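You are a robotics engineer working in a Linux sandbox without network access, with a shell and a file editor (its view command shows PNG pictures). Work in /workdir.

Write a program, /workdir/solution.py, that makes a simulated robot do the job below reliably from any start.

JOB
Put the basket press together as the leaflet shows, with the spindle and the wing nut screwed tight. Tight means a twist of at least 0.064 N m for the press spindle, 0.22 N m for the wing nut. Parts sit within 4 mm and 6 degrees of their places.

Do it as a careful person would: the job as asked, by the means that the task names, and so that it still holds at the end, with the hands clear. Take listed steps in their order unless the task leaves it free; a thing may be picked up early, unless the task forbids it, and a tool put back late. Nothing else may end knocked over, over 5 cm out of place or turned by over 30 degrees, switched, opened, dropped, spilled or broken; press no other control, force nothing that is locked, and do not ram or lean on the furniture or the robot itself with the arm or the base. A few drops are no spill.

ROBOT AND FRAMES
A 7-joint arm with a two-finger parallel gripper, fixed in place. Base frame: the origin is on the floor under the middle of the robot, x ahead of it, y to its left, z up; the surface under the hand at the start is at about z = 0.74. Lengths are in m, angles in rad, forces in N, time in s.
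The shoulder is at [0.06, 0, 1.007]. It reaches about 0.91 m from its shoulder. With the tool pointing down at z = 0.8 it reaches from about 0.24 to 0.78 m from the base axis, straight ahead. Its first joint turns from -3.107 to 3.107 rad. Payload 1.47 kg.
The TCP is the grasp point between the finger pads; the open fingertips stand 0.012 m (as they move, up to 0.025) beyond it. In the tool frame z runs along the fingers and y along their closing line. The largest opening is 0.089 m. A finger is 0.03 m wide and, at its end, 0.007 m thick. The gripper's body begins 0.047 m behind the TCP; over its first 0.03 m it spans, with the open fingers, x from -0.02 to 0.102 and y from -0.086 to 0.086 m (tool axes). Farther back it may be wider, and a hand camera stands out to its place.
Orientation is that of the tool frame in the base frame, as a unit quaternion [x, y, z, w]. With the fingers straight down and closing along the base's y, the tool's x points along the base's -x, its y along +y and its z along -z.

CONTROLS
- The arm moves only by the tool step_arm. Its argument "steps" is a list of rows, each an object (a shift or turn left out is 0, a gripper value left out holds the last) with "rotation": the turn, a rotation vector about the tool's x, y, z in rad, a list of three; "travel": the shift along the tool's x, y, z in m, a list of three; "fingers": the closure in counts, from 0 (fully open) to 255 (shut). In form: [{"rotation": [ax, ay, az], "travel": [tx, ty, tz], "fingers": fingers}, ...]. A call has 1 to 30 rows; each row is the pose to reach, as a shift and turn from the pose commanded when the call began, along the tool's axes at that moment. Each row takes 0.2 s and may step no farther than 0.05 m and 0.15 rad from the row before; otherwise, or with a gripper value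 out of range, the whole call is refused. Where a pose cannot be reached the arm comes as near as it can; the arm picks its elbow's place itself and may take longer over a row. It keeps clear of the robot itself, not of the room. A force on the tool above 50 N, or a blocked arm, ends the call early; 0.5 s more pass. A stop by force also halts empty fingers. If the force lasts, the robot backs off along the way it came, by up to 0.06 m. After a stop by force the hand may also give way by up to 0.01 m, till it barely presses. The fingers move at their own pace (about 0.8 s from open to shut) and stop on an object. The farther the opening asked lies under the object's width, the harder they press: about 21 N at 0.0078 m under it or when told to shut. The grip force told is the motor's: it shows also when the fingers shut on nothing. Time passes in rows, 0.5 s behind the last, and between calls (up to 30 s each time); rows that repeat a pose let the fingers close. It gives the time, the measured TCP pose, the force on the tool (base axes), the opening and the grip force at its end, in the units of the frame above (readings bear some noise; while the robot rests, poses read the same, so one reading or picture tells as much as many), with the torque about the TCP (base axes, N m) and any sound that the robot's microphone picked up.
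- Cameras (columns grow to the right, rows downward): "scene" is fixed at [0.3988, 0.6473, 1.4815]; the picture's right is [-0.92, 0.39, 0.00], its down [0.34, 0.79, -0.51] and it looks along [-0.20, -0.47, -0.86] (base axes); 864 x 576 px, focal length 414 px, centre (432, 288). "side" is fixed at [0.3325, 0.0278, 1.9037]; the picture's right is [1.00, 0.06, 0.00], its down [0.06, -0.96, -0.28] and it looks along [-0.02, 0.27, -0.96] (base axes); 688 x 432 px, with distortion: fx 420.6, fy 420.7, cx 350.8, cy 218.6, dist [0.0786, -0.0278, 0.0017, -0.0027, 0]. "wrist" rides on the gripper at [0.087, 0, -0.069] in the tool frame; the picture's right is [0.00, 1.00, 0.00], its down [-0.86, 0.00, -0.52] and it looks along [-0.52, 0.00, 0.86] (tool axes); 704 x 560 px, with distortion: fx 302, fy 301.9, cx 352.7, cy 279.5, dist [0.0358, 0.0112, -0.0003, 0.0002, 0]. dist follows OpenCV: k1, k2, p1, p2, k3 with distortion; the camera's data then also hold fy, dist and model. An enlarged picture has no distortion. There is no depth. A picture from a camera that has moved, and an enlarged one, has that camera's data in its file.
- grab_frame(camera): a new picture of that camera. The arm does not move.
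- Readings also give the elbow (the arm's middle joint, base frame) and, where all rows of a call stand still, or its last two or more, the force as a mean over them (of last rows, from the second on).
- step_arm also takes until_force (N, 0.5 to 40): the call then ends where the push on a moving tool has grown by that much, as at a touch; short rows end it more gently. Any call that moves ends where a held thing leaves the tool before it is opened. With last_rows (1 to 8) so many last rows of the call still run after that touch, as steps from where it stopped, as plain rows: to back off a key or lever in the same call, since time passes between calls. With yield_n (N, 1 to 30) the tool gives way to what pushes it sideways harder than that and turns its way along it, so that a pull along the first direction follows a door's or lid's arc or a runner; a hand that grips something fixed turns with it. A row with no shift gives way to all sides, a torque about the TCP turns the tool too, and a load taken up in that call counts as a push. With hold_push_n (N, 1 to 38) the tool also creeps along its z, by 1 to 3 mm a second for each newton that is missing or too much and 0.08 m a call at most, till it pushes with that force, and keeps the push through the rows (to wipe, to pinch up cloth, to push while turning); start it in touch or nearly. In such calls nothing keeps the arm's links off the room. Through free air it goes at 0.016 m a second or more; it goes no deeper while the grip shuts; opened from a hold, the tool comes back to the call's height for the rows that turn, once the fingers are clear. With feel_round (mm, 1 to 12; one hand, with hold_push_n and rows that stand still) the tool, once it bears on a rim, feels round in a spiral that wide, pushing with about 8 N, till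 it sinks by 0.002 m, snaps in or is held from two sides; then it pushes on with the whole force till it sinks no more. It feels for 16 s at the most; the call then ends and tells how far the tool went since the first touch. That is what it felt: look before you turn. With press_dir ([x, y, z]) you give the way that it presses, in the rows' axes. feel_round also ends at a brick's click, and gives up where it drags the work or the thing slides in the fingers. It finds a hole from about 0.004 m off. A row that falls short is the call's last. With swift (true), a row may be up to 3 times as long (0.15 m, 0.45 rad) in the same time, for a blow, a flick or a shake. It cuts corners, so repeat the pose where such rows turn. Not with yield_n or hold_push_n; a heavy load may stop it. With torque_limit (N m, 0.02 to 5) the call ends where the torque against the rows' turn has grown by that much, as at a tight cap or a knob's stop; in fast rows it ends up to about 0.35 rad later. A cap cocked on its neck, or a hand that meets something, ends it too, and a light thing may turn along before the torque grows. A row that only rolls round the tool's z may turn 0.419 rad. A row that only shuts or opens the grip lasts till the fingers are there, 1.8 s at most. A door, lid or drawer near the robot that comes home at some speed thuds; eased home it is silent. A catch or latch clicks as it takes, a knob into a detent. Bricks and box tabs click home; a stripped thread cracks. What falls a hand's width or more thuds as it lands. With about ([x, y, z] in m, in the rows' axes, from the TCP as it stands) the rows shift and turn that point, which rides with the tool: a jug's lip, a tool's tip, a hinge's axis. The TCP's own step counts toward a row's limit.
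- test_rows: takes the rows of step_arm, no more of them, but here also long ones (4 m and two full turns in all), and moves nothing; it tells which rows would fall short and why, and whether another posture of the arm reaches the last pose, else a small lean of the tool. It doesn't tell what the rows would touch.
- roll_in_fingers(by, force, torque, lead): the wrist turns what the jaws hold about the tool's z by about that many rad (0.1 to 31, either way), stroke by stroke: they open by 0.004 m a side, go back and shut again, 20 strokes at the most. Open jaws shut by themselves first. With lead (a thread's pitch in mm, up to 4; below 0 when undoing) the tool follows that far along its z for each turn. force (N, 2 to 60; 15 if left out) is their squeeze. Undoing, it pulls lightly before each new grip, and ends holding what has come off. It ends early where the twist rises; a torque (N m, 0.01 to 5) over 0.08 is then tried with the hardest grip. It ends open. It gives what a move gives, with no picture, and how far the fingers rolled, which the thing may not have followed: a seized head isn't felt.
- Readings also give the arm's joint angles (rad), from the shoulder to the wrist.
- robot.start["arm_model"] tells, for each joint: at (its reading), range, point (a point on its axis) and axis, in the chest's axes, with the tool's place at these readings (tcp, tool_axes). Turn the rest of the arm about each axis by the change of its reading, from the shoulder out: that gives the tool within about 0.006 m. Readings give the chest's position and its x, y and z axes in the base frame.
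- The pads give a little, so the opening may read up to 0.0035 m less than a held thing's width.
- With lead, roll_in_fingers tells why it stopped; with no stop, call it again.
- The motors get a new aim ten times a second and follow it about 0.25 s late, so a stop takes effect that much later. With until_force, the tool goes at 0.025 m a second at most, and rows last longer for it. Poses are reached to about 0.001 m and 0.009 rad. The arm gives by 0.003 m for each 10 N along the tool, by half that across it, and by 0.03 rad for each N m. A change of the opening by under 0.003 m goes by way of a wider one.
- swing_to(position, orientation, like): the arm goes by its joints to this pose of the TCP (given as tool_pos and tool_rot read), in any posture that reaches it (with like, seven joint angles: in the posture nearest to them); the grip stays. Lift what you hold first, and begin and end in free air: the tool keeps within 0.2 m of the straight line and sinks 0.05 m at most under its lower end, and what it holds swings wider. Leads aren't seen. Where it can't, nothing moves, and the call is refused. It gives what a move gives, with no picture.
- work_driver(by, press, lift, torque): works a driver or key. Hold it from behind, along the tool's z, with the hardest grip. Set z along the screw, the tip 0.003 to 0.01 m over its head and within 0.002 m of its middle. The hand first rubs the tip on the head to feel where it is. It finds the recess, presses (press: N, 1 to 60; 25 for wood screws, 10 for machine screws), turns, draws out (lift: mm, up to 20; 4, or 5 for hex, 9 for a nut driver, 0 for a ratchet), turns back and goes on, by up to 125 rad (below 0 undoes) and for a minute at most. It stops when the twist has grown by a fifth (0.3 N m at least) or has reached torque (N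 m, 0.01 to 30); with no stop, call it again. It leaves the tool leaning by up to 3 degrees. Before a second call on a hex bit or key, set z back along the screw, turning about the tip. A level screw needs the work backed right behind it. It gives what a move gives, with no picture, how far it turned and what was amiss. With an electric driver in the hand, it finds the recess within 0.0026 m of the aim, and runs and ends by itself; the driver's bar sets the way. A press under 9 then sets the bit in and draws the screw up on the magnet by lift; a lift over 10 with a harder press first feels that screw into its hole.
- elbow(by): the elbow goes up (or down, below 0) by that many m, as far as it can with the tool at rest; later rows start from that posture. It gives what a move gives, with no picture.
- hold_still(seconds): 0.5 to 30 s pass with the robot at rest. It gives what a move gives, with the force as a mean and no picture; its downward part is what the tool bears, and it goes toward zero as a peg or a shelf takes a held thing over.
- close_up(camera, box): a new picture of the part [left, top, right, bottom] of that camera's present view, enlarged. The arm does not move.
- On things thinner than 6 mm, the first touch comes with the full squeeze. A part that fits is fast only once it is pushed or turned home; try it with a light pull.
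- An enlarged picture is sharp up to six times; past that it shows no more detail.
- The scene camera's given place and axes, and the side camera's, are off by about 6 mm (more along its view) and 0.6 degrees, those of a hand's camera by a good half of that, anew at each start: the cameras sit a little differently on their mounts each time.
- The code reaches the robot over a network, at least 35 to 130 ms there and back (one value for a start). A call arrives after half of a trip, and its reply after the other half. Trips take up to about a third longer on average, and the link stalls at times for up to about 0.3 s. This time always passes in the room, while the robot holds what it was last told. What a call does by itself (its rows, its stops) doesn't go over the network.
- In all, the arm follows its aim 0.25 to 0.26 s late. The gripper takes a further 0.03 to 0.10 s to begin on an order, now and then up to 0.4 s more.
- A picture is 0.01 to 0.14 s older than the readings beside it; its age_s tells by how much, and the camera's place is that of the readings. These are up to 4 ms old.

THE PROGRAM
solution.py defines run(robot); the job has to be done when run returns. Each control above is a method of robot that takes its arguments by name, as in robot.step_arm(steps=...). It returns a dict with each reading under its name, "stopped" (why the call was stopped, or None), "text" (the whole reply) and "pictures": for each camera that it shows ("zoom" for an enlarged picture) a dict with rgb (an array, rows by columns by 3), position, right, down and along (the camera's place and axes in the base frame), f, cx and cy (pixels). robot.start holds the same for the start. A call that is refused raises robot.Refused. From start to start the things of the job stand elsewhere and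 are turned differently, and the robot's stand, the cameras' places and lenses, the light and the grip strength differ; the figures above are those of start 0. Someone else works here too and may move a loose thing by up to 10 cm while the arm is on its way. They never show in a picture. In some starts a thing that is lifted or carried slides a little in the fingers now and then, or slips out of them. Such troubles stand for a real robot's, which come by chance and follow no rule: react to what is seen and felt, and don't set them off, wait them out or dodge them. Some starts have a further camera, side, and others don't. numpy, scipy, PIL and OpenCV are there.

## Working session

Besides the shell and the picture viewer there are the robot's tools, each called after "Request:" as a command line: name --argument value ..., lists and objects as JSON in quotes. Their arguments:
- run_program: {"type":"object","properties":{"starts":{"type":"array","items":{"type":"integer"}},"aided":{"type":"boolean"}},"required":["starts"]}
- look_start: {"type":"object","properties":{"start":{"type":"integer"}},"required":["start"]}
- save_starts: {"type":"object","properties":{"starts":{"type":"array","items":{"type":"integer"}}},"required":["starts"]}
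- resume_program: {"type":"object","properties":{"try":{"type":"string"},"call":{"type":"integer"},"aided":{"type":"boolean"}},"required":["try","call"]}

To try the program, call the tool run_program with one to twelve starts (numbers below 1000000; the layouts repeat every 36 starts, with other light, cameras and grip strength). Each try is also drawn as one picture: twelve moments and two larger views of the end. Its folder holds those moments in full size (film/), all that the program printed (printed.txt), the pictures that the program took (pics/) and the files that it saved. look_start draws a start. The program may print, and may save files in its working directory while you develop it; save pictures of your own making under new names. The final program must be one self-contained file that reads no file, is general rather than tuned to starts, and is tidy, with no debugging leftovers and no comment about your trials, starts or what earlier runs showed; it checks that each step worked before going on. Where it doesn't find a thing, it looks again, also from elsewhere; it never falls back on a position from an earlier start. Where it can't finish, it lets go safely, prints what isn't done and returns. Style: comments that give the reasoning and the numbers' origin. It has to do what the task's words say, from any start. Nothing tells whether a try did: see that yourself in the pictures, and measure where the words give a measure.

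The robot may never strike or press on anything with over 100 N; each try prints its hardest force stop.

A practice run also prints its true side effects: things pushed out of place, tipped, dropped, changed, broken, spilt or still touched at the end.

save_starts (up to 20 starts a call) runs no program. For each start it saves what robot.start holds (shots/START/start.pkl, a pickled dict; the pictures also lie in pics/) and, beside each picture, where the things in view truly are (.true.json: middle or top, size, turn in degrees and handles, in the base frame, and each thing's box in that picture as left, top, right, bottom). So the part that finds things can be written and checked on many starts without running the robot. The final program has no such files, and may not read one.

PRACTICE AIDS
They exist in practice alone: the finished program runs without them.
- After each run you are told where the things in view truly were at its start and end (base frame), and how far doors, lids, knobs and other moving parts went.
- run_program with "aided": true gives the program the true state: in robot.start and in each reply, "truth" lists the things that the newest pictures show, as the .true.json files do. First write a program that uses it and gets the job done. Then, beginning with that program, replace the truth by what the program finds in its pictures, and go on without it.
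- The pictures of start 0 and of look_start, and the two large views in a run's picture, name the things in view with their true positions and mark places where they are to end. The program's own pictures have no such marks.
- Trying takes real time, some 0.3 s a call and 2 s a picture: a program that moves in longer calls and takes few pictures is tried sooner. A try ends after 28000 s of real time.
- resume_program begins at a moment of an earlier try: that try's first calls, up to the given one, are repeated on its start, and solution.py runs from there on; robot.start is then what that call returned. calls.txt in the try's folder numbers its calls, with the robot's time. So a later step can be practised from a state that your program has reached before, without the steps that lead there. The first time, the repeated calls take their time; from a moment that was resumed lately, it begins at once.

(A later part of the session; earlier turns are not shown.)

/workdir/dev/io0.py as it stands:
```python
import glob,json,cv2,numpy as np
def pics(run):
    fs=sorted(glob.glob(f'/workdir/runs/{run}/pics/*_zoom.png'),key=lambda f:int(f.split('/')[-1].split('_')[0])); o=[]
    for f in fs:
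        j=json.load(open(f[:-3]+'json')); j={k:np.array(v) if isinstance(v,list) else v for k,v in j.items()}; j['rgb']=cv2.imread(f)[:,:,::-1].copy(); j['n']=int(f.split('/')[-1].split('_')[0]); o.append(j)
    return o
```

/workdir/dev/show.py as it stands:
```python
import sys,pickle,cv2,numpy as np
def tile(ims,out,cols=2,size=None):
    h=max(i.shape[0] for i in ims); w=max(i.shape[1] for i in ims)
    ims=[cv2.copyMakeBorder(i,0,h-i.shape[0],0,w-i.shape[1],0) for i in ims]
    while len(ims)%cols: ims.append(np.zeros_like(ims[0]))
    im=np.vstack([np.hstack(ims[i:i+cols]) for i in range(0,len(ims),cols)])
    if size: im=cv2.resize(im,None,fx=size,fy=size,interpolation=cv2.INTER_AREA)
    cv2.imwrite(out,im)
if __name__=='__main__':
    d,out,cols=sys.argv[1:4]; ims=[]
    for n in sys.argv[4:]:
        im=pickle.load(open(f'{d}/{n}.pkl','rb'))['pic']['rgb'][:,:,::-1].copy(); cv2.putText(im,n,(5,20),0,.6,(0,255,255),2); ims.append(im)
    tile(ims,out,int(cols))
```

```bash
cd /workdir && cat dev/src/50*.py dev/src/60*.py
```

```text
# ---------------------------------------------------------------------------
# Moving
# ---------------------------------------------------------------------------

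LEAST_SLACK = 0.008     # a fully stretched arm is clumsy
MOST_ROLL = 2.3         # of the hand against the arm: the last joint's 3.1 rad, less what the elbow's swing takes
MOST_LEAN = 1.1


class Mishap(Exception):
    """A step went wrong; it may be tried again."""


def eased(T, pivot):
    """T, or if the arm can't reach that, T leaning outward about pivot (tool frame) till it can."""
    frame = upright(apply(T, pivot), polar(T[:3, 3])[1])
    for _ in range(100):
        if slack(T) >= LEAST_SLACK:
            break
        T = nudged(T, np.r_[0, 0, 0, 0, -0.008, 0], frame)
    return T


def straight(A, B):
    """Poses close together on the straight way from A to B."""
    step = np.r_[(inverse(A) @ B)[:3, 3], rotvec(inverse(A) @ B)]
    count = int(max(length(step[:3]) / 0.001, length(step[3:]) / 0.01)) + 1
    return [nudged(A, step * k / count, A) for k in range(1, count + 1)]


def swung(corners, pitch):
    """Poses about pitch apart on the way through these corners that the arm's joints like best."""
    path = [corners[0]]
    for a, b in zip(*(map(to_joint_like, some) for some in (corners, corners[1:]))):
        count = int(max(length((b - a)[:3] * [1, max(a[0], b[0]), 1]), 0.25 * length((b - a)[3:])) / pitch) + 1
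        path += [from_joint_like(c) for c in np.linspace(a, b, count + 1)[1:]]
    return path


class Arm:
    def __init__(self, robot):
        self.robot = robot
        self.error = np.zeros(6)       # how the camera sits on its mount
        self.bias = np.zeros(3)        # of the pose readings against the camera's place, by which all is measured
        self.pivot = np.zeros(3)       # the foot of what is held, in the tool frame
        self.read(robot.start)

    def read(self, reply):
        self.reply, self.width = reply, reply['gripper_width']
        self.told = pose(reply['tool_pos'], Rotation.from_quat(reply['tool_rot']).as_matrix())

    def call(self, control, **arguments):
        """Use a control that gives readings. Tells why the call was stopped, if it was."""
        try:
            self.read(getattr(self.robot, control)(**arguments))
        except self.robot.Refused as refusal:
            raise Mishap(str(refusal)) from refusal
        return self.reply.get('stopped')

    @property
    def pose(self):
        return shifted(self.told, self.bias)

    def step(self, rows, **how):
        """Rows as poses in the tool frame."""
        steps = [dict(travel=row[:3, 3].tolist(), rotation=rotvec(row).tolist()) for row in rows]
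        return self.call('step_arm', steps=steps, **how)

    def follow(self, path, pace=0.045, **how):
        """Go along a path of close poses, in rows as long as pace and the robot allow."""
        while path:
            path, rows = straight(self.pose, path[0]) + path[1:], [self.pose]
            while path and len(rows) <= 30:
                T = path.pop(0)
                if not path or not close(rows[-1], path[0], pace, 0.135):
                    rows.append(T)
            if self.step([inverse(rows[0]) @ T for T in rows[1:]], **how):
                return self.reply['stopped']
            if not close(rows[-1], self.pose, 0.015, 0.08):
                return 'the arm fell short'
        return None

    def line(self, *corners, pace=0.02, **how):
        path = [T for A, B in zip((self.pose, *corners), corners) for T in straight(A, B)]
        return self.follow([eased(T, self.pivot) for T in path], pace, **how)

    def lift(self, by, **how):
        return self.line(shifted(self.pose, by * UP), **how)

    def settle(self, T):
        """A move ends 1 to 3 mm off; go after what is left."""
        for _ in range(3):
            left = inverse(self.pose) @ eased(T, self.pivot)
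            if length(apply(left, self.pivot) - self.pivot) < 0.0005 and length(rotvec(left)) < 0.006:
                break
            self.line(T)

    def roll(self, angle, lead=0.0, pace=0.41, **how):
        """Turn about the tool's own z, which may go 0.419 rad a row, and advance by lead for each turn."""
        angles = np.linspace(0, angle, int(abs(angle) / pace) + 2)[1:]
        return self.step([upright(lead * one / (2 * PI) * UP, one) for one in angles], **how)

    def unwind(self):
        """Turn the last joint back to the middle of its range."""
        return self.roll(-self.reply['joint angles'][6])

    def press(self, force, **how):
        """Push straight down with this force for a second."""
        return self.step([np.eye(4)] * 5, hold_push_n=force, press_dir=(-self.pose[2, :3]).tolist(), **how)

    def fingers(self, width):
        counts = int(round(255 * (1 - np.clip(width / OPEN, 0, 1))))
        self.call('step_arm', steps=[dict(fingers=counts)])

    def untangle(self, empty):
        """A wrist that is bent backward may come forward by half a turn of the forearm, and then meets its stop.

        So an empty hand is brought back to the usual posture by the joints, high above everything; a hand
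        that holds something only when it has come to that.
        """
        joints = self.reply['joint angles']
        if (any if empty else all)([abs(joints[4]) > PI / 2, joints[5] < 0.2]):
            self.lift(max(0.01, 1.17 - self.pose[2, 3]))
            heading = polar(self.pose[:3, 3])[1]
            T = hand_pose(cartesian(0.5, heading, 1.2), heading)
            log('swing from', np.array(joints), np.array(self.reply['joint angles']))  #dev
            self.call('swing_to', position=T[:3, 3].tolist(), orientation=Rotation.from_matrix(T[:3, :3]).as_quat().tolist(),
                      like=[heading, 0, 0, 1.6, 0, 1.6, 0])
            log('swung to', np.array(self.reply['joint angles']), self.reply['stopped'])  #dev

    def raise_elbow(self):
        """The arm lets its elbow drift aside, which uses up the wrist's roll and brings the forearm low."""
        if forearm_line(self.pose)[-1, 2] - self.reply['elbow'][2] > 0.025:
            self.call('elbow', by=0.3)

    def look(self, points=None):
        """A picture of the wrist camera, enlarged round these points, or whole."""
        low, high = np.zeros(2), np.array(PICTURE, float)
        if points is not None:
            local = apply(inverse(self.pose @ MOUNT), points)
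            pixels = np.clip(local[:, :2] / np.maximum(local[:, 2:], 0.02) * FOCUS + high / 2, low, high)
            size = high * np.clip(((np.ptp(pixels, axis=0) + 60) / high).max(), 0.4, 1)
            low = np.clip((pixels.min(0) + pixels.max(0) - size) / 2, 0, high - size)
            high = low + size
        reply = self.robot.close_up(camera='wrist', box=[int(edge) for edge in (*low, *high)])
        view = View(reply['pictures']['zoom'], self.width, self.error)
        self.bias = view.tool[:3, 3] - self.told[:3, 3]
        return view


# ---------------------------------------------------------------------------
# Choosing grips and ways
# ---------------------------------------------------------------------------

# seat: the tool in the part's frame; width: of the part there; opening: of the jaws beforehand;
# skew: by so much the part will turn as the jaws close; cost: how much worse it is than the part's best grips.
Grip = collections.namedtuple('Grip', 'seat width opening skew cost', defaults=[0.0, 0.0])
# seat: the part in the frame of base (None: the table); depth: from so far above its seat something guides it;
# short: it may be let go so far above its seat, and slides down the rest.
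Goal = collections.namedtuple('Goal', 'base seat depth short', defaults=[0.0, 0.0])

LET_GO = 0.007      # by so much the jaws open to let go: more than the pads' give, less than the staves' spacing

STRIDE = 0.025      # between the poses at which a way is checked

ALL_ROUND = np.arange(24) * PI / 12
TILTS = np.radians([0, 4, 8, 14, 20, 28, 36, 44, 52, 60])


def grips_at(xy, yaws, width, floor, tilts=(*TILTS, *-TILTS[1:6]), play=0.009, cost=0.0):
    """Grips with the pads on the part at xy, and the fingers' lowest corner at floor above its underside.

    The pads are set by a point 11 mm behind the fingertips, so that a leaning hand too has the part
    well within them. play is the room on each side before they close.
    """
    grips = []
    for yaw, tilt in itertools.product(yaws, tilts):
        T = hand_pose((*xy, floor + 0.011 * np.cos(tilt) + 0.015 * abs(np.sin(tilt))), yaw, tilt)
        grips.append(Grip(T @ pose((0.011 - fingertip(width)) * UP), width, width + 2 * play, cost=cost))
    return grips


def wall_grips(radius, width, floor):
    """Grips across a round wall; its curve adds to the width that flat pads meet."""
    return [grip for angle in ALL_ROUND for grip in grips_at(
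        radius * level(angle)[:2], [angle - PI / 2, angle + PI / 2], width + 0.015 ** 2 / (2 * radius), floor)]


# Each part is taken as low as the fingers may go, both where it stands and where it belongs.
GRIPS = {
    DISC: grips_at((0, 0), ALL_ROUND, 0.028, 0.005),
    # Low down, the fingers' links pass a neighbour only if they are set off from it; between two they must stay above.
    STAVE: [grip for x, floor, cost in ((0.004, 0.048, 0), (-0.004, 0.048, 0), (0, 0.069, 0.4))
            for grip in grips_at((x, 0), [0, PI], 0.012, floor, cost=cost)],
    # By an ear; with the ring behind the fingers, the camera sees little of it.
    HOOP: [grip for ear, yaw, cost in ((-1, 0, 0), (1, PI, 0), (-1, PI, 0.5), (1, 0, 0.5))
           for grip in grips_at((ear * 0.0865, 0), [yaw], 0.014, 0.002, cost=cost)],
    FOLLOWER: grips_at((0, 0), ALL_ROUND, 0.042, 0.054),
    SPINDLE: grips_at((0, 0), ALL_ROUND, 0.016, 0.14),
    BLOCK: grips_at((0, 0), ALL_ROUND, 0.052, 0.003),
    WASHER: grips_at((0, 0), ALL_ROUND, 0.038, 0.002),
    NUT: grips_at((0, 0), [0, PI], 0.030, 0.005),
    # Aslant, so that the hand leans as far the other way once the part stands; near the middle, so that it doesn't swing.
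    **{shape: [grip for x in (0, -0.015) for yaw, tilts in ((0, [0.65, 0.78, 0.9]), (PI, [-0.49]))
               for grip in grips_at((x, 0), [yaw], shape.width, 0.002, tilts, play=0.007)] for shape in FALLEN},
}
# Good enough to bring a part to a better place, though not to fit it.
FETCHING = {
    **{shape: [grip for x in (0, -0.02, 0.02, -0.04, 0.04)
               for grip in grips_at((x, 0), [0, PI], shape.width, 0.002, play=0.005, cost=10 * abs(x))] for shape in FALLEN},
    HOOP: wall_grips(0.0667, 0.003, 0.002),
    NUT: [grip._replace(opening=OPEN, skew=skew, cost=0.1 * abs(skew))
          for grip in GRIPS[NUT] for skew in (-0.9, -0.6, -0.3, 0.3, 0.6, 0.9)],
}


def pose_of(goal):
    return goal.seat if goal.base is None else goal.base.pose @ goal.seat


def strain(T, rise):
    """How ill it suits the arm to work at T and up to rise above it; infinite if it can't."""
    lean, roll = PI - lean_of(T), abs(roll_of(T))
    spare = min(slack(T), slack(shifted(T, rise * UP)))
    if spare < LEAST_SLACK or roll > MOST_ROLL or lean > MOST_LEAN or polar(wrist_of(T))[0] < 0.12:
        return np.inf
    return lean + 0.03 * roll ** 2 + 0.1 * ramp(-spare, -0.025, -LEAST_SLACK)


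def clearances(bench, kit, hand, T):
    """How far the hand at T and the forearm keep from the kit, and from other things."""
    hand, forearm = hand.at(T), forearm_line(T)
    return (min(kit.gap(hand), kit.distance(forearm).min() - 0.06, forearm[:, 2].min() - TABLE - 0.055),
            min(bench.room_at(hand.skin).min(), bench.room_at(forearm).min() - 0.06))


def way_to(bench, kit, hand, pivot, start, end, laden):
    """Corners of a way up, across and down: the lowest on which all keeps well clear, if need be nearer the robot."""
    # No way can keep farther from other things than its ends do.
    allowed = np.array([0, max(0, 0.035 - min(clearances(bench, kit, hand, T)[1] for T in (start, end)))])

    def clear(T, floor=TABLE):
        T = eased(T, pivot)
        return min(*(allowed + clearances(bench, kit, hand, T)), apply(T, hand.skin)[:, 2].min() - floor)

    best, most, lowest = None, -np.inf, max(start[2, 3], end[2, 3])
    for top, inward in itertools.product(lowest + np.arange(0, max(0.01, 1.2 - lowest), STRIDE), (0, 0.06, 0.13)):
        a, b = (to_joint_like(at_height(T, top)) for T in (start, end))
        corners = [a + share * (b - a) for share in (0, 0.15, 0.85, 1)]
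        for corner in corners[1:3]:
            corner[0] = min(corner[0], max(0.4, corner[0] - inward))
        across, least = swung([from_joint_like(corner) for corner in corners], STRIDE), np.inf
        for T in across:
            least = min(least, clear(T))
            if least < most + 0.003:
                break
        else:
            best, most = across, least
        if most > 0.018:
            break
    if laden:
        # A part that is carried low has not far to fall: climb only for what is in the way, a stride ahead, at 45 degrees.
        heights, top = [start[2, 3]], best[0][2, 3]
        for T in best:
            heights.append(next((z for z in np.arange(heights[-1], top, 0.01)
                                 if clear(at_height(T, z), TABLE + 0.02) > STRIDE), top))
        ahead = np.r_[heights[2:], top]
        best = [at_height(T, (ahead[k:] - STRIDE * np.arange(len(ahead) - k)).max()) for k, T in enumerate(best)]
    return [start, *best, end]


def free_spots(bench, thing, keep_off=None):
    """Goals on bare table, as far from all else and as easy to reach as may be."""
    kit, body = bench.solids(thing), 0.7 * thing.shape.radius      # ears and wings can be turned to where there is room
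    cells = np.stack(np.meshgrid(MAP_X[::5], MAP_Y[::5], [TABLE], indexing='ij'), -1)[bench.table > body + 0.025, 0]
    reach = length(cells[:, :2] - SHOULDER[:2])
    room = np.minimum(kit.distance(cells + 0.01 * UP), bench.room_at(cells)) - body
    score = np.minimum(room, 0.1) - 0.5 * np.maximum(reach - 0.6, 0)
    usable = (reach > 0.33) & (reach < 0.74) & (room > 0.012)
    if keep_off:
        usable &= length(cells - keep_off.pose[:3, 3]) > 0.25       # so far back even a leaning hand passes above
    spots = []
    while len(spots) < 6 and usable.any():
        spots.append(cells[np.where(usable, score, -np.inf).argmax()])
        usable &= length(cells - spots[-1]) > 0.05
    seats = [upright(spot, yaw) for spot in spots for yaw in ALL_ROUND[::2]]
    return [Goal(None, seat) for seat in seats if kit.gap(thing.shape.solids.at(seat)) > 0.008]


class Plan:
    """Chooses how to move a part, as things stand or as if some were not there."""

    def __init__(self, bench, thing, *absent):
        self.bench, self.thing, self.kit = bench, thing, bench.solids(thing, *absent)
        self.known = {}

    def once(self, function, T, *more):
        key = (function, np.round(T, 4).tobytes(), *more)
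            self.known[key] = function(T, *more)

    def crowding(self, T, width):
        """How tight it is for the hand to come down to T; infinite if it would touch the kit or the table.

        Other things are known only roughly, so they make a pose dear but never rule it out.
        """
        if HAND.at(T).skin[:, 2].min() < TABLE + 0.008:
            return np.inf
        hand = HAND + finger_solids(round(width, 3))
        gap, room = np.min([clearances(self.bench, self.kit, hand, shifted(T, rise * UP))
                            for rise in (0, 0.015, 0.04, 0.08)], 0)
        return np.inf if gap < 0.001 else 0.6 * ramp(-gap, -0.012, 0) ** 2 + 3 * ramp(-room, -0.03, 0.03) ** 2

    def best(self, start, grips, goals, suits=lambda goal: True):
        """The grip and the goal that suit the arm best, or None if none will do. Without a start, the part is held."""
        options, places = [], [shifted(pose_of(goal), goal.short * UP) for goal in goals]
        for grip in grips:
            take = start and pose_of(start) @ spin(grip.skew) @ grip.seat
            first = strain(take, start.depth) + grip.cost if start else 0
            if first < np.inf:
                options += [(first + self.once(strain, place @ grip.seat, goal.depth - goal.short), grip, take, k)
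                            for k, (goal, place) in enumerate(zip(goals, places))]
        best, least, suited = None, np.inf, functools.lru_cache(None)(lambda k: suits(goals[k]))
        for cost, grip, take, k in sorted(options, key=lambda option: option[0]):
            if cost >= least:
                break
            if start:
                cost += self.once(self.crowding, take, grip.opening)
            if cost < least:
                cost += self.once(self.crowding, places[k] @ grip.seat, grip.width + LET_GO)
            if cost < least and suited(k):
                best, least = (grip, goals[k]), cost
        return best

    def can_take(self, place):
        shape = self.thing.shape
        return self.best(place, GRIPS[shape] + FETCHING.get(shape, []), [place])

    def holders(self):
        """The free places in the stand or the rack for a part of this kind."""
        bench, shape = self.bench, self.thing.shape
        if shape.standing is SPINDLE:
            goals = [Goal(bench.stand, upright(STAND_FLOOR * UP, yaw), STAND_TOP - STAND_FLOOR) for yaw in ALL_ROUND]
        else:
            holes = [upright((*hole, RACK_FLOOR), yaw) for hole in RACK_HOLES for yaw in (0, PI)]
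            goals = [Goal(bench.rack, hole, RACK_TOP - RACK_FLOOR) for hole in holes
                     if all(apart(hole, other.seat) > 0.01 for other in bench.within(bench.rack))]
        return [goal._replace(seat=goal.seat @ inverse(shape.rest)) for goal in goals]

    def stopovers(self):
        """Places where the part can be set down, to take it anew."""
        return self.holders() if self.thing.shape in (STAVE, SPINDLE) else free_spots(self.bench, self.thing)

    def first_leg(self, goals):
        """A grip and one of these goals; or, where no grip serves both ends, a place on the way to change it."""
        thing, grips = self.thing, GRIPS[self.thing.shape]
        start = Goal(thing.base, thing.seat, thing.depth)
        if thing.shape in FALLEN:          # it is stood up in its holder first
            goals = self.holders()
        return self.best(start, grips, goals) or self.best(
            start, grips + FETCHING.get(thing.shape, []), self.stopovers(), lambda stop: self.best(stop, grips, goals))
```

```bash
cd /workdir && cat dev/src/70*.py
```

```text
# ---------------------------------------------------------------------------
# Handling a part
# ---------------------------------------------------------------------------

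SAG = 0.015        # room under a carried part, should it slide in the fingers


class GiveUp(Exception):
    """The job can't be finished."""


def expect(stopped):
    if stopped:
        raise Mishap(stopped.split(';')[0])


def believed(T, support, expected):
    """Whether a fit is to be believed. Of a thing that is just where it was expected, less need show."""
    return support > SURE or support > 0.7 * SURE and close(T, expected, 0.002, 0.02)


class Worker:
    """The arm at the bench: it finds, takes, carries and sets down."""

    def __init__(self, robot):
        self.arm, self.bench = Arm(robot), Bench()
        self.held = self.grip = None
        self.spare = []                # where the held part was meant to go, if not to its place in the press
        self.tries = 0                 # at setting the held part down

    # ----- getting about -----

    def travel(self, T):
        """Through free air to T."""
        arm, hand = self.arm, HAND + finger_solids(round(self.arm.width, 3))
        arm.untangle(empty=not self.held)
        if self.held:
            hand += self.held.shape.solids.at(self.held.seat) + self.held.shape.solids.at(
                inverse(arm.pose) @ shifted(self.held.pose, -SAG * UP))
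        corners = [arm.pose, T]
        if self.bench.room is not None:
            kit = self.bench.solids(*filter(None, [self.held]))
            corners = way_to(self.bench, kit, hand, arm.pivot, arm.pose, T, laden=bool(self.held))
        log('way', *[round(T[2, 3], 2) for T in corners[::3]]) if self.held else None  #dev
        expect(arm.follow([eased(one, arm.pivot) for one in swung(corners, 0.004)], 0.03 if self.held else 0.045))

    def view_from(self, point, roll, tilt, distance):
        """A picture with this point in its middle."""
        bench, T = self.bench, hand_pose(point, polar(point)[1] + roll, tilt)
        for farther in np.arange(0, 0.2, 0.02):
            T = shifted(T, point - apply(T @ MOUNT, (distance + farther) * UP))
            if bench.room is None or min(clearances(bench, bench.solids(), HAND + finger_solids(OPEN), T)) > 0.02:
                break
        self.travel(T)
        return self.arm.look(apply(pose(point), 0.1 * DRUM * [1.3, 1.3, 0.3]))

    def overview(self, distance, heading, z=1.24):
        """A picture straight down from high above everything."""
        self.travel(hand_pose(cartesian(distance, heading, z - 0.1), heading, 0.52))
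        return self.arm.look()

    def look_at(self, *things):
        """A picture from where the hand is, enlarged round these things."""
        return self.arm.look(np.vstack([thing.shape.solids.at(thing.pose).skin for thing in things if thing]))

    # ----- keeping track -----

    def track(self, thing, view):
        """Bring the pose of a thing on the table up to date. Tells whether the view shows it."""
        T, support = self.bench.fit(thing, thing.pose, [view], 0.005)
        log('track', thing.name, support, 1000 * (T - thing.pose)[:2, 3], wrap(yaw_of(T) - yaw_of(thing.pose)))  #dev
        seen = believed(T, support, thing.pose)
        if seen:
            thing.put(T)
        return seen

    def search_for(self, thing):
        """Look for a thing that isn't where it was: from above that place, then from farther round."""
        distance, heading = polar(thing.pose[:3, 3])
        views = []
        for nearer, aside in [(0, 0), (0.1, 0.3), (0.1, -0.3), (0.25, 0.7), (0.25, -0.7)]:
            views.append(self.overview(np.clip(distance - nearer, 0.35, 0.66), heading + aside))
            # In one view, a stave that stands looks much like one that lies.
            if len(views) > (thing in self.bench.staves) and self.bench.spot(thing, views[-2:]):
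                log('found', thing.name, thing.pose[:3, 3], yaw_of(thing.pose), round(thing.shape.height, 3))  #dev
                return True
        return False

    def find(self, thing):
        if not self.search_for(thing):
            raise GiveUp(f'the {thing.name} is nowhere to be seen')

    def in_hand(self, view):
        """Bring the seat of the held part up to date. Tells whether the view shows it."""
        thing = self.held
        T, support = self.bench.fit_held(thing, view, self.top_of(thing) - self.tips())
        d = inverse(view.tool) @ T @ inverse(thing.seat)  #dev
        log('in hand', thing.name, support, 1000 * d[:3, 3], np.degrees(rotvec(d)), 1000 * self.arm.width)  #dev
        seen = believed(T, support, view.tool @ thing.seat)
        if seen:
            thing.put(inverse(view.tool) @ T, self.arm)
            self.arm.pivot = thing.seat[:3, 3]
        return seen

    def measure(self, thing, views, turns=0.0):
        """Where these views show a part that was set down, and its support."""
        self.track(thing.base or thing, views[-1])
        T, support = self.bench.fit_seated(thing, views, turns)
        log('measure', thing.name, support, 1000 * (T - thing.pose)[:3, 3], np.degrees(rotvec(T @ inverse(thing.pose))))  #dev
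        return T, support

    def seated(self, thing):
        """Whether a part sits where it was put, by less than the task allows. If not, find out where it is."""
        views = []
        for roll in (None, 1.0, -1.0):
            middle = apply(thing.pose, thing.shape.height / 2 * UP)
            views.append(self.view_from(middle, roll, 0.1, 0.26) if roll else self.look_at(thing, thing.base))
            T, support = self.measure(thing, views[-2:])
            if support > SURE and close(T, thing.pose, 0.0035, 0.08):
                return True
            log('NOT SEATED')  #dev
        if support > SURE:
            thing.put(T if thing.base is None else inverse(thing.base.pose) @ T, thing.base, thing.depth)
            return False
        # It was felt to go home; so unless it shows elsewhere, it is there and hard to see.
        return not self.search_for(thing)

    # ----- taking -----

    def passing(self, thing, grip):
        """From how far above this grip the fingers pass the part's top."""
        tips = finger_solids(round(grip.opening, 3)).at(spin(grip.skew) @ grip.seat).at(thing.pose).skin[:, 2].min()
        return thing.shape.solids.at(thing.pose).skin[:, 2].max() + 0.006 - tips

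    def take(self, thing, grip):
        """Go to a part, see that it is still there, and grip it."""
        arm, whole, planned = self.arm, thing.base or thing, thing.pose
        T = planned @ spin(grip.skew) @ grip.seat
        arm.fingers(grip.opening)
        self.travel(shifted(T, max(0.07, self.passing(thing, grip) + 0.03) * UP))
        if not self.track(whole, arm.look()):
            self.find(whole)
        elif close(planned, thing.pose, 0.008, 0.3):
            return self.grasp(thing, grip)
        raise Mishap(f'the {whole.name} has moved')

    def grasp(self, thing, grip):
        arm, T = self.arm, thing.pose @ spin(grip.skew) @ grip.seat
        expect(arm.line(shifted(T, self.passing(thing, grip) * UP), T, until_force=6))
        arm.settle(T)
        arm.fingers(grip.width - 0.012)        # 8 mm under the width gives the full squeeze
        log('gripped', 1000 * arm.width, 1000 * (arm.pose - T)[:3, 3], arm.reply['wrist_force'], arm.reply['grip_force'])  #dev
        if not -0.0035 < arm.width - grip.width < 0.002:
            arm.fingers(grip.opening)
            raise Mishap(f'the fingers missed the {thing.name}')

    def pick(self, thing, grip, goal):
        arm, depth = self.arm, thing.depth
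        log('take', thing.name, thing.pose[:3, 3], 'pick', to_joint_like(thing.pose @ spin(grip.skew) @ grip.seat), 'place', to_joint_like(pose_of(goal) @ grip.seat), goal.base and goal.base.name)  #dev
        self.take(thing, grip)
        seat = inverse(arm.pose) @ thing.pose @ spin(grip.skew)
        seat[1, 3] = inverse(grip.seat)[1, 3]          # the jaws have centred it
        if goal.base:                                  # a fallen part that is to be stood up counts as standing from now on
            rest, thing.shape = thing.shape.rest, thing.shape.standing
            seat, grip, goal = seat @ rest, grip._replace(seat=inverse(rest) @ grip.seat), goal._replace(seat=goal.seat @ rest)
        thing.put(seat, arm)
        self.held, self.grip, self.tries, arm.pivot = thing, grip, 0, seat[:3, 3]
        self.spare = [goal] * (goal.base is not self.bench.pan)
        expect(arm.lift(depth + 0.012, pace=0.008))

    def pick_for(self, thing, goals):
        """Pick a part up for one of these goals; or, if other parts stand in the hand's way, one of those."""
        bench = self.bench
        loose = sorted((other for other in bench.things if other.base is None and other.shape in GRIPS
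                        and other is not thing), key=lambda other: apart(other.pose, thing.pose))
        for count in range(len(loose[:3]) + 1):
            leg = Plan(bench, thing, *loose[:count]).first_leg(goals)
            if leg and count:
                other = loose[count - 1]
                leg = Plan(bench, other).first_leg(free_spots(bench, other, keep_off=thing))
            if leg:
                return self.pick(other if count else thing, *leg)
        raise GiveUp(f"the {thing.name} stands where the hand can't take it")

    # ----- setting down -----

    def top_of(self, base):
        return max(thing.shape.solids.at(thing.pose).skin[:, 2].max() for thing in [base, *self.bench.within(base)])

    def tips(self):
        """The height of the fingers' lowest corner."""
        return finger_solids(round(self.arm.width, 3)).at(self.arm.pose).skin[:, 2].min()

    def hold_at(self, goal, rise):
        """The tool's pose that has the held part so far above its goal."""
        return shifted(pose_of(goal), rise * UP) @ inverse(self.held.seat)

    def goal_for(self, goals):
        """The best of these goals for the part as it sits in the fingers, or else a place to change the grip."""
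        plan, grips = Plan(self.bench, self.held), [self.grip._replace(seat=inverse(self.held.seat), skew=0.0)]
        leg = plan.best(None, grips, self.spare or goals) or plan.best(None, grips, plan.stopovers())
        if not leg:
            raise GiveUp(f"the {self.held.name} sits in the fingers so that it can't be set down")
        return leg[1]

    def aim(self, goals):
        """Bring the held part over one of these goals, and see both in one picture."""
        for _ in range(5):
            goal = self.goal_for(goals)
            base, planned = goal.base, self.hold_at(goal, 0)
            top = TABLE + 0.02 if base is None else self.top_of(base)
            self.travel(self.hold_at(goal, top + 0.02 + SAG - pose_of(goal)[2, 3]))
            view = self.look_at(self.held, base)
            if not self.in_hand(view):
                raise Mishap(f"the {self.held.name} doesn't sit in the fingers as it was taken")
            if base and not self.track(base, view):
                self.find(base)
            elif close(planned, self.hold_at(goal, 0), 0.006, 0.05):
                return goal
        raise Mishap(f"the {self.held.name} and its place don't keep still")

    def above(self, goal):
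        """How far the held part is above the height at which it may be let go."""
        return self.held.pose[2, 3] - pose_of(goal)[2, 3] - goal.short

    def lower(self, goal, feel):
        """Set the held part into its seat; with feel, it is moved about on the rim till it sinks in."""
        arm = self.arm
        mouth = self.hold_at(goal, goal.depth + 0.004)
        expect(arm.line(mouth, until_force=6))
        arm.settle(mouth)
        mark('mouth', self, goal)  #dev
        # On till it bears, even if it has slid less in the fingers than it seemed to.
        slid = max(0, (self.hold_at(goal, 0) - pose_of(goal) @ self.grip.seat)[2, 3])
        stopped = arm.line(self.hold_at(goal, goal.short - 0.002 if goal.short else -0.004 - slid), pace=0.004, until_force=5)
        log('lowered', bool(stopped), 1000 * self.above(goal), 1000 * (self.held.pose - pose_of(goal))[:2, 3], arm.reply['wrist_force'])  #dev
        for _ in range(8):
            if self.dropped():
                raise Mishap(f'the {self.held.name} has left the fingers')
            left = self.above(goal)
            if left < 0.003 or goal.short and left < 0.02:
                return
            # It binds, as the hand is stiff and a little off. Let the hand give way sideways, or open the way by feel.
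            arm.press(8, **(dict(feel_round=4) if feel else dict(yield_n=2)))
            log('pushed', arm.reply['stopped'], 1000 * self.above(goal), 1000 * (self.held.pose - pose_of(goal))[:2, 3], arm.reply['wrist_force'])  #dev
            if left - self.above(goal) < 0.002:
                break
        # It may be down all the same, having slid in the fingers; and if it is well guided, it will go on by itself.
        self.in_hand(arm.look())
        if self.above(goal) > max(0.006, goal.depth - 0.045):
            raise Mishap(f"the {self.held.name} doesn't go down")

    def let_go(self, goal):
        self.arm.fingers(self.grip.width + LET_GO)
        self.held.put(goal.seat, goal.base, goal.depth)
        self.held, self.arm.pivot = None, np.zeros(3)

    def withdraw(self, thing, by=0.03):
        """Up, till the fingertips are so far above this thing."""
        expect(self.arm.lift(max(0.005, self.top_of(thing) + by - self.tips()), pace=0.012))

    def set_down(self, goals):
        """Put the held part in one of these goals, or else aside. Tells whether it is now in the press."""
        thing = self.held
        self.tries += 1
        goal = self.aim(goals if self.tries <= 3 else [])
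        self.lower(goal, feel=self.tries == 3)
        left = max(0, self.above(goal))
        self.let_go(goal)
        self.withdraw(thing, 0.03 + left)
        seated = self.seated(thing)
        self.arm.raise_elbow()
        return seated and goal.base is self.bench.pan

    def fit(self, thing, goals):
        """Bring a part to one of these goals, or at least a stage nearer. Tells whether it is there."""
        if not self.held:
            self.pick_for(thing, goals)
        return self.set_down(goals if self.held is thing else [])

    # ----- mishaps -----

    def dropped(self):
        """Whether the jaws have shut as far as they were told to, so that nothing is between them."""
        return self.held and self.arm.width < max(0, self.grip.width - 0.012) + 0.0015

    def recover(self):
        """After a mishap, get the hand clear and find out how things stand."""
        arm, lost = self.arm, self.dropped() and self.held
        mark('mishap', self)  #dev
        self.arm.robot.grab_frame(camera='scene')  #dev
        arm.look()  #dev
        if lost:
            lost.put(upright((*lost.pose[:2, 3], TABLE), yaw_of(lost.pose)))
            self.held, arm.pivot = None, np.zeros(3)
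        elif not self.held and arm.reply['grip_force'] > 3:
            arm.fingers(arm.width + LET_GO)
        arm.lift(0.03, pace=0.008)
        arm.raise_elbow()
        if lost:
            self.find(lost)

    def persist(self, name, step):
        """Repeat a step till it tells that it is done."""
        shaken = False
        for _ in range(14):
            try:
                if shaken:
                    self.recover()
                    shaken = False
                mark('step ' + name, self) if self.bench.room is not None else None  #dev
                if step():
                    return
            except Mishap as mishap:
                print(f'{name}: {mishap}')
                log('MISHAP', name, mishap, 1000 * self.arm.width, self.arm.pose[:3, 3], self.arm.reply['wrist_force'])  #dev
                shaken = True
        raise GiveUp(f'too many mishaps with {name}')

    def leave(self):
        """Put down what is held, in a free place if that can be done and else where the hand is, and get clear."""
        arm = self.arm
        for _ in range(2):
            with contextlib.suppress(GiveUp, Mishap):
                if self.held and not self.dropped():
                    self.set_down([])
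        with contextlib.suppress(Mishap):
            if self.held and not self.dropped():
                arm.lift(TABLE - arm.pose[2, 3], until_force=4)
            arm.fingers(arm.width + 2 * LET_GO)
            arm.lift(0.1, pace=0.012)
```

```bash
cd /workdir && cat dev/src/80*.py dev/devtail.py dev/x3.py dev/build.py dev/lib.py
```

```text
# ---------------------------------------------------------------------------
# The leaflet's steps. Each tells whether it is done, and is called again till it is.
# ---------------------------------------------------------------------------

HUB_TOP = FLOOR + DISC.height + FOLLOWER.height
SPINDLE_TOP = SPINDLE_HOME + SPINDLE_LENGTH
NUT_HOME = HUB_TOP + 2 * BLOCK.height + WASHER.height
# The room that the press will take up.
PRESS = (tube(0.069, 0, FLOOR + STAVE_TOP) + HOOP.solids.at(upright((FLOOR + STAVE_SHOULDER) * UP, PI / 2))
         + tube(BLOCK.radius, 0, NUT_HOME) + tube(BORE, 0, SPINDLE_TOP))
# Some 40 to 50 % more than the task asks for, since a twist is read with a noise of 0.02 N m.
SPINDLE_TWIST, NUT_TWIST = 0.1, 0.31


class Job(Worker):
    def __init__(self, robot):
        super().__init__(robot)
        self.fitted = []               # the parts of the steps that are done

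    def survey(self):
        arm, bench = self.arm, self.bench
        # The wrist may begin turned far round: unwind it high above the table.
        expect(arm.lift(max(0.01, 1.15 - arm.pose[2, 3])))
        expect(arm.unwind())
        arm.raise_elbow()

        views, first = [], polar(arm.pose[:3, 3])[1]
        for heading in (first, 0.4, -0.4, 1.2, -1.2):
            views.append(self.overview(0.42, heading, 1.27))
            bench.tint = np.median(views[-1].image[:300, :, 1:], (0, 1))
            if bench.spot(bench.pan, views[-1:]):
                break
        else:
            raise GiveUp('the pan is nowhere to be seen')
        centre, heading = bench.pan.pose[:3, 3] + FLOOR * UP, polar(bench.pan.pose[:3, 3])[1]
        views += [self.overview(0.5, heading + 0.7), self.overview(0.56, heading), self.overview(0.58, heading - 0.55)]
        views += [self.view_from(centre, roll, 0.0, 0.46) for roll in (-1.6, 1.6)]
        self.calibrate(views)

        for distance, aside in [(0.4, -0.9), (0.4, 1.0), (0.68, 0.45), (0.68, -0.35), (0.3, 0.0), (None, None)]:
            missing = [thing for thing in bench.things if thing.base is None and not thing.known
                       and not bench.spot(thing, views)]
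            if not missing:
                break
            if distance is None:
                raise GiveUp('not found: ' + ', '.join(thing.name for thing in missing))
            views.append(self.overview(distance, heading + aside))
        bench.map_room(views)
        # Now that it is known where the hand may go, views from as near as the work will be.
        self.calibrate(views + [self.view_from(centre, roll, 0.3, 0.31) for roll in (2.2, 0.0)])
        return True

    def calibrate(self, views):
        self.bench.take_tint(views)
        error = self.bench.calibrate(views)
        if error is None:
            raise Mishap("the pictures of the pan don't agree")
        self.arm.error = error

    def draw_pan_near(self):
        """The parts go in from straight above, which the arm can do up to 0.635 m from its first axis.

        A pan that stands farther off is drawn in by its ring of sockets, with the fingers as a hook.
        """
        arm, bench, pan = self.arm, self.bench, self.bench.pan
        distance, heading = polar(pan.pose[:3, 3])
        if distance < 0.635:
            return True
        others = bench.solids(pan)
        aside = max((0, 0.2, -0.2, 0.4, -0.4), key=lambda aside: others.gap(
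            PAN.solids.at(shifted(pan.pose, (0.625 - distance) / np.cos(aside) * level(heading + aside))), 0.015))
        opening, play = 0.03, 0.034            # fingers so far open meet the ring so far from its middle
        back = -level(heading + aside)
        inside = hand_pose(apply(pan.pose, (FLOOR + 0.005 + fingertip(opening)) * UP), heading + aside)
        arm.fingers(opening)
        self.travel(shifted(inside, 0.1 * UP))
        if self.track(pan, arm.look()):
            expect(arm.line(inside, until_force=6))
            stopped = arm.line(shifted(inside, (play + (distance - 0.622) / np.cos(aside)) * back), pace=0.004, until_force=30)
            log('dragged', stopped, arm.reply['wrist_force'])  #dev
            pan.put(shifted(pan.pose, max(0, (arm.pose - inside)[:3, 3] @ back - play) * back))
            arm.line(shifted(arm.pose, -0.012 * back))
            self.withdraw(pan)
        self.find(pan)
        return False

    def clear_behind(self):
        """The arm can't reach over the finished press for a far part, so such parts are fetched while the pan is empty."""
        bench = self.bench
        if self.held:
            return self.set_down([])
        for thing in [bench.hoop, bench.follower, *bench.blocks, bench.washer, bench.nut]:
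            later = Plan(bench, thing, *(part for part in bench.things if part.shape in GRIPS))
            later.kit += PRESS.at(bench.pan.pose)
            if not later.can_take(Goal(None, thing.pose)):
                with contextlib.suppress(GiveUp):      # if it can't be moved, it may yet be got when its turn comes
                    self.pick_for(thing, [spot for spot in free_spots(bench, thing) if later.can_take(spot)])
                    return False
        return True

    def stack(self, thing, z, top, short=0.0):
        """Put a round part on the press's axis, with its underside at z; from top on down it is guided."""
        return self.fit(thing, [Goal(self.bench.pan, upright(z * UP, yaw), top - z, short) for yaw in ALL_ROUND])

    def next_of(self, things):
        """Of these like parts, the one to go on with: that in the hand or in work, else the nearest.

        A fallen stave waits till the rack has room for the hand to stand it up.
        """
        left = [thing for thing in things if thing not in self.fitted]
        return min(left, key=lambda thing: (thing is not self.held, thing.base is not self.bench.pan,
                                            thing.shape in FALLEN, polar(thing.pose[:3, 3])[0]))

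    def fit_disc(self):
        return self.stack(self.bench.disc, FLOOR, SOCKET_TOP)

    def fit_stave(self):
        """From the far side round to the near one, so that only the last has to go in between two."""
        bench, stave = self.bench, self.next_of(self.bench.staves)
        sockets = [socket_pose(k) for k in range(12)
                   if all(apart(socket_pose(k), other.seat) > 0.01 for other in self.fitted)]
        socket = max(sockets, key=lambda seat: polar(apply(bench.pan.pose, seat[:3, 3]))[0])
        return self.fit(stave, [Goal(bench.pan, socket @ spin(yaw), SOCKET_TOP - FLOOR) for yaw in (0, PI)])

    def fit_hoop(self):
        """It rests on the staves' shoulders, with its ears square to the spout."""
        pan, hoop = self.bench.pan, self.bench.hoop
        goals = [Goal(pan, upright((FLOOR + STAVE_SHOULDER) * UP, yaw), STAVE_TOP - STAVE_SHOULDER)
                 for yaw in (PI / 2, -PI / 2)]
        for goal in goals:
            if hoop.base is pan and self.tries < 4 and abs(yaw_of(inverse(goal.seat) @ hoop.seat)) < 0.08:
                return self.press_hoop(goal)
        return self.fit(hoop, goals)

    def press_hoop(self, goal):
        """The hoop has stuck on the tenons: press it down with the shut fingertips where it stands highest."""
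        arm, hoop = self.arm, self.bench.hoop
        self.tries += 1
        top = max(apply(hoop.pose, circle(0.066, HOOP.height)[:, :3]), key=lambda point: point[2])
        T = hand_pose(top + fingertip(0) * UP, polar(top)[1])
        arm.fingers(0)
        self.travel(shifted(T, 0.02 * UP))
        arm.line(shifted(T, -0.025 * UP), pace=0.004, until_force=12)
        log('pressed', 1000 * (arm.pose - T)[2, 3], arm.reply['wrist_force'])  #dev
        hoop.put(goal.seat, goal.base, goal.depth)
        self.withdraw(hoop, 0.05)
        arm.fingers(OPEN)
        return self.seated(hoop)

    def fit_follower(self):
        return self.stack(self.bench.follower, FLOOR + DISC.height, FLOOR + STAVE_TOP)

    def fit_spindle(self):
        return self.stack(self.bench.spindle, SPINDLE_LOOSE, HUB_TOP)

    def screw_spindle(self):
        arm, pan, spindle = self.arm, self.bench.pan, self.bench.spindle
        here = Goal(pan, spindle.seat)
        leg = Plan(self.bench, spindle).best(here, grips_at((0, 0), ALL_ROUND, 0.016, 0.14, [0.0]), [here])
        if not leg:
            raise GiveUp("the hand can't get at the spindle from straight above")
        self.take(spindle, leg[0])
        start = arm.pose[2, 3]
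        arm.call('roll_in_fingers', by=31, force=15, torque=SPINDLE_TWIST, lead=1000 * PITCH)
        tight = 'torque asked' in arm.reply['text']
        log('rolled', 1000 * (arm.pose[2, 3] - start), arm.reply['text'].split('chest axes')[-1][50:].replace('\n', ' '), arm.reply['stopped'])  #dev
        sunk = max(SPINDLE_HOME, spindle.seat[2, 3] + arm.pose[2, 3] - start)
        spindle.put(pose((SPINDLE_HOME if tight else sunk) * UP), pan)
        self.withdraw(spindle)
        expect(arm.unwind())
        return self.seated(spindle) and tight

    def fit_lower_block(self):
        """The spindle's top would meet the palm, so this block slides down its last 16 mm by itself."""
        return self.stack(self.next_of(self.bench.blocks), HUB_TOP, SPINDLE_TOP, 0.016)

    def fit_upper_block(self):
        return self.stack(self.next_of(self.bench.blocks), HUB_TOP + BLOCK.height, SPINDLE_TOP)

    def fit_washer(self):
        return self.stack(self.bench.washer, HUB_TOP + 2 * BLOCK.height, SPINDLE_TOP)

    def fit_nut(self):
        return self.stack(self.bench.nut, NUT_LOOSE, SPINDLE_TOP)

    def screw_nut(self):
        """By half turns, from a quarter turn to one side of the arm to as much to the other."""
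        arm, pan, nut = self.arm, self.bench.pan, self.bench.nut
        grips = grips_at((0, 0), [0, PI], 0.030, 0.005, [0.0], play=0.01)
        snug = tight = False
        for _ in range(30):
            grip = min(grips, key=lambda grip: abs(wrap(roll_of(nut.pose @ grip.seat) - 0.9)))
            T = shifted(nut.pose @ grip.seat, (self.passing(nut, grip) + 0.004) * UP)
            if apart(T, arm.pose) > 0.005 or lean_of(arm.pose) < PI - 0.05:
                arm.fingers(grip.opening)
                self.travel(T)
            expect(arm.roll(roll_of(arm.pose) - roll_of(T)))
            T, support = self.measure(nut, [self.look_at(nut, pan)], turns=0.7)
            if support > SURE:
                nut.put(upright((T[2, 3] - TABLE) * UP, yaw_of(T) - yaw_of(pan.pose)), pan)
            if tight:
                return nut.seat[2, 3] < NUT_HOME + 0.003
            self.grasp(nut, grip)
            start = roll_of(arm.pose)
            if snug:
                tight = self.tighten(NUT_TWIST)
            else:
                snug = bool(arm.roll(start + PI / 2, PITCH, pace=0.14, torque_limit=0.5 * NUT_TWIST))
            turned = start - roll_of(arm.pose)
            log('stroke', snug, tight, turned, 1000 * nut.seat[2, 3], arm.reply['wrist_force'], arm.reply['moment'], 1000 * arm.width)  #dev
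            nut.put(shifted(nut.seat @ spin(-turned), -PITCH * turned / (2 * PI) * UP), pan)
            arm.fingers(grip.opening)
            self.withdraw(nut, 0.01)
        raise GiveUp("the wing nut doesn't come tight")

    def tighten(self, twist):
        """Turn on in small steps till the hand, at rest, holds this twist. Tells whether it came to that."""
        arm = self.arm
        while roll_of(arm.pose) > -PI / 2:
            expect(arm.roll(0.07, PITCH, pace=0.04))
            log('twist', roll_of(arm.pose), arm.reply['moment'], arm.reply['wrist_force'], 1000 * arm.width)  #dev
            if arm.reply['moment'][2] > twist:
                for _ in range(3): arm.call('hold_still', seconds=0.5); log('held', arm.reply['moment'])  #dev
                return True
        return False

    def inspect(self):
        """With the hand clear, see from two sides that all that shows of the press is still in place."""
        bench = self.bench
        centre = apply(bench.pan.pose, HUB_TOP * UP)
        self.withdraw(bench.nut)
        self.arm.fingers(OPEN)
        views = [self.view_from(centre, roll, 0.0, 0.3) for roll in (1.2, -1.2)]
        self.track(bench.pan, views[-1])
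        for thing in bench.within(bench.pan):
            T, support = refine(thing.shape, thing.pose, views, bench.solids(thing), SEATED_PLAY)
            log('end', thing.name, support, 1000 * (T - thing.pose)[:3, 3], np.degrees(rotvec(T @ inverse(thing.pose))))  #dev
            # The disc is hidden by now, and of the others little shows.
            if thing is not bench.disc and (support < 0.4 * SURE or not close(T, thing.pose, 0.004, 0.1)):
                raise GiveUp(f'the {thing.name} seems to have left its place')
        return True

    def steps(self):
        return [('finding the parts', self.survey), ('the pan', self.draw_pan_near),
                ('fetching far parts', self.clear_behind), ('the drain disc', self.fit_disc),
                *[(f'stave {k + 1}', self.fit_stave) for k in range(12)], ('the hoop', self.fit_hoop),
                ('the follower', self.fit_follower), ('the spindle', self.fit_spindle),
                ('tightening the spindle', self.screw_spindle), ('the lower block', self.fit_lower_block),
                ('the upper block', self.fit_upper_block), ('the washer', self.fit_washer),
                ('the wing nut', self.fit_nut), ('tightening the wing nut', self.screw_nut),
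                ('the last look', self.inspect)]

    def work(self):
        steps = self.steps()
        try:
            while steps:
                self.done = len(self.steps()) - len(steps)  #dev
                if self.done < SKIP: steps.pop(0); continue  #dev
                self.persist(*steps[0])
                self.fitted = self.bench.within(self.bench.pan)
                steps.pop(0)
            print('The press is put together.')
        except GiveUp as reason:
            self.leave()
            print(f'Stopped: {reason}. Not done: ' + ', '.join(name for name, _ in steps) + '.')


def run(robot):
    robot = Counted(robot)  #dev
    job = Job(robot)  #dev
    if resumed(job): return  #dev
    return job.work()  #dev
    Job(robot).work()


import pickle, base64, zlib, time
np.set_printoptions(precision=3, suppress=True, linewidth=200)
CALLS = [RESUME_CALL]
import sys
LOG = sys.stdout if 'pics' in globals() else open('log.txt', 'w')
class Counted:
    def __init__(s, robot): s._r = robot; s.start = robot.start; s.Refused = robot.Refused; Counted.last = robot.start
    def __getattr__(s, name):
        def call(**kw):
            r = getattr(s._r, name)(**kw); CALLS[0] += 1
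            if 'tool_pos' in r: Counted.last = r
            if 'fell short' in r['text'] or 'falls short' in r['text'] or 'ound' in r['text'].split('\n')[-1] or (r.get('stopped') and not ('until_force' in kw or 'torque_limit' in kw)): log('!!', name, [l for l in r['text'].split('\n') if not l.startswith(('t:', 'tool_', 'wrist_f', 'moment', 'grip', 'joint', 'elbow', 'chest'))])
            return r
        return call
def log(*a):
    print(f'[{CALLS[0]} {Counted.last["t"]:.0f}]', *[f'{x:.2f}' if isinstance(x, (float, np.floating)) else np.round(x, 3 if np.abs(x).max() < 3.2 else 1) if isinstance(x, (np.ndarray,)) else x for x in a], flush=True, file=LOG)
def ref(job, t): return None if t is None else 'arm' if t is job.arm else job.bench.things.index(t)
def deref(job, i): return None if i is None else job.arm if i == 'arm' else job.bench.things[i]
def mark(name, job, goal=None):
    b = job.bench
    st = dict(things=[(t.seat, ref(job, t.base), t.depth) for t in b.things], fallen={i: FALLEN.index(t.shape) for i, t in enumerate(b.things) if t.shape in FALLEN}, fitted=[ref(job, t) for t in job.fitted], tint=b.tint, table=b.table.astype('f2'), room=np.minimum(b.room, .12).astype('f2'), error=job.arm.error, bias=job.arm.bias,
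              pivot=job.arm.pivot, held=ref(job, job.held), grip=job.grip and tuple(job.grip), goal=goal and (ref(job, goal.base), *goal[1:]), extra={k: getattr(job, k) for k in EXTRA if hasattr(job, k)})
    open(f'state_{CALLS[0]}.z', 'wb').write(zlib.compress(pickle.dumps(st)))
    if name != 'mouth': log('==', name, 'q', np.array(Counted.last['joint angles']).round(1))
EXTRA = ['tries', 'done']
SKIP = 0
def load(job, blob):
    st = pickle.loads(zlib.decompress(blob)); b = job.bench
    for t, (seat, base, *d) in zip(b.things, st['things']): t.put(seat, deref(job, base), *(d or [t.depth if t.base is deref(job, base) else 0]))
    job.fitted = [deref(job, i) for i in st['fitted']] if 'fitted' in st else b.within(b.pan)
    for i, k in st.get("fallen", {}).items(): b.things[i].shape = FALLEN[k]
    b.tint, b.table, b.room = st['tint'], st['table'].astype(float), st['room'].astype(float)
    job.arm.error, job.arm.bias, job.arm.pivot = st['error'], st['bias'], st['pivot']
    job.held = deref(job, st['held']); job.grip = st['grip'] and Grip(*st['grip'])
    for k, v in st['extra'].items(): setattr(job, k, v)
    return st['goal'] and Goal(deref(job, st['goal'][0]), *st['goal'][1:])
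def resumed(job):
    goal = load(job, base64.b64decode(RESUME)) if RESUME else None
    global SKIP
    SKIP = getattr(job, 'done', 0)
    if 'experiment' in globals():
        experiment(job, goal); return True

def experiment(job, goal):
    rng = np.random.default_rng(int(abs(job.arm.pose[:3, 3]).sum() * 1e5))
    b, arm, orig = job.bench, job.arm, job.set_down
    victims = [b.staves[k] for k in rng.choice(12, 2, replace=False)] + [b.spindle]
    def set_down(goals):
        thing = job.held
        if thing in victims:
            victims.remove(thing)
            kit = b.solids(thing)
            cells = np.stack(np.meshgrid(MAP_X[::5], MAP_Y[::5], [TABLE], indexing='ij'), -1)[b.table > 0.1, 0]
            reach = length(cells[:, :2] - SHOULDER[:2])
            cells = cells[(reach > 0.3) & (reach < 0.74) & (length(cells - b.pan.pose[:3, 3]) < 0.4)]
            for _ in range(600):
                c = cells[rng.integers(len(cells))]; a = rng.uniform(-PI, PI); L = thing.shape.height
                pts = c + np.linspace(-0.01, L + 0.01, 12)[:, None] * level(a) + 0.01 * UP
                if min(kit.distance(pts).min(), b.room_at(pts).min()) < 0.03: continue
                if min(b.table[int((p[0] - MAP_X[0]) / VOXEL), int((p[1] - MAP_Y[0]) / VOXEL)] for p in pts) < 0.03: continue
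                P = pose(c + 0.012 * UP, turn(2, a) @ turn(1, 0.6 if thing is not b.spindle else 0.9) @ turn(2, rng.choice([0, 1, 1, 2, 3, 3] if thing is not b.spindle else [0, 2]) * PI / 2))
                T = P @ inverse(thing.seat)
                if strain(T, 0.05) < np.inf and Plan(b, thing).crowding(T, 0.06) < 0.3: break
            else:
                log('NO DROP'); return orig(goals)
            job.travel(shifted(T, 0.04 * UP)); arm.line(T)
            log('DROP', thing.name, c, a)
            arm.fingers(0.06); arm.lift(0.1); arm.fingers(0)
            raise Mishap('dropped on purpose')
        return orig(goals)
    job.set_down = set_down
    job.work()
"""build.py final | dev [RUN CALL] [x=experiment.py]"""
import sys,glob,base64,re
src=''.join(open(f).read() for f in sorted(glob.glob('/workdir/dev/src/*.py')))
a=[x for x in sys.argv[1:] if not x.startswith('x=')]; xs=[x[2:] for x in sys.argv if x.startswith('x=')]
if a[0]=='final': src=''.join(l for l in src.splitlines(True) if not l.rstrip().endswith('#dev'))
else:
    blob=base64.b64encode(open(f'/workdir/runs/{a[1]}/state_{a[2]}.z','rb').read()).decode() if len(a)>1 else ''
    src+=f'\nRESUME={blob!r}\nRESUME_CALL={a[2] if len(a)>1 else 0}\n'+open('/workdir/dev/devtail.py').read()+''.join(open('/workdir/dev/'+x).read() for x in xs)
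compile(src,'solution.py','exec'); open('/workdir/solution.py','w').write(src); print(len(src.splitlines()),'lines')
import glob
for _f in sorted(glob.glob('/workdir/dev/src/*.py')): exec(compile(open(_f).read(),_f,'exec'))
from io0 import pics
from truth import truth
from show import tile
import pickle,time
np.set_printoptions(precision=4,suppress=True,linewidth=200)
def overlay(pic,view,items,scale=1.5,others=None,hand=False):
    im=cv2.resize(pic['rgb'][:,:,::-1],None,fx=scale,fy=scale,interpolation=cv2.INTER_CUBIC)
    if hand:
        c,_=cv2.findContours(cv2.resize(view.mask(view.hand,0).astype('u1'),im.shape[1::-1]),cv2.RETR_LIST,cv2.CHAIN_APPROX_NONE); cv2.drawContours(im,c,-1,(255,255,0),1)
    for sh,T in items:
        e=seen_edges(sh,T,view,Solids() if others is None else others)
        if len(e):
            for u in (view.pixels(apply(T,e[:,:3]))+.5)*scale-.5: cv2.circle(im,tuple((u*16).round().astype(int)),18,(0,255,0),-1,16,4)
    return im
def pk(d,n): return pickle.load(open(f'/workdir/runs/{d}/{n}.pkl','rb'))
RESUME='';RESUME_CALL=0
exec(open('/workdir/dev/devtail.py').read())
class Fake:
    def __init__(s,T=None):
        T=hand_pose((.4,0,1.15),0) if T is None else T
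        s.start=dict(tool_pos=T[:3,3],tool_rot=Rotation.from_matrix(T[:3,:3]).as_quat(),gripper_width=.089,t=0)
Counted.last={'t':0}
def state(run,call):
    job=Job(Fake()); goal=load(job,open(f'/workdir/runs/{run}/state_{call}.z','rb').read()); return job,goal
def by_call(run):
    calls=[int(l.split()[0]) for l in open(f'/workdir/runs/{run}/calls.txt') if 'close_up' in l]
    fs=sorted(glob.glob(f'/workdir/runs/{run}/pics/*_zoom.png'),key=lambda f:int(f.split('/')[-1].split('_')[0]))
    return dict(zip(calls,fs))
def pic(f):
    import json
    j=json.load(open(f[:-3]+'json')); j={k:np.array(v) if isinstance(v,list) else v for k,v in j.items()}; j['rgb']=cv2.imread(f)[:,:,::-1].copy(); return j
def show(items,cols=3,sc=0.7):
    ims=[]
    for run,calls in items:
        m=by_call(run)
        for c in calls:
            im=cv2.imread(m[c]); cv2.putText(im,f'{run[4:]} {c}',(5,30),0,0.8,(0,255,255),2); ims.append(im)
    tile(ims,'/workdir/dev/a.jpg',cols,sc)
def log(*a): pass
```

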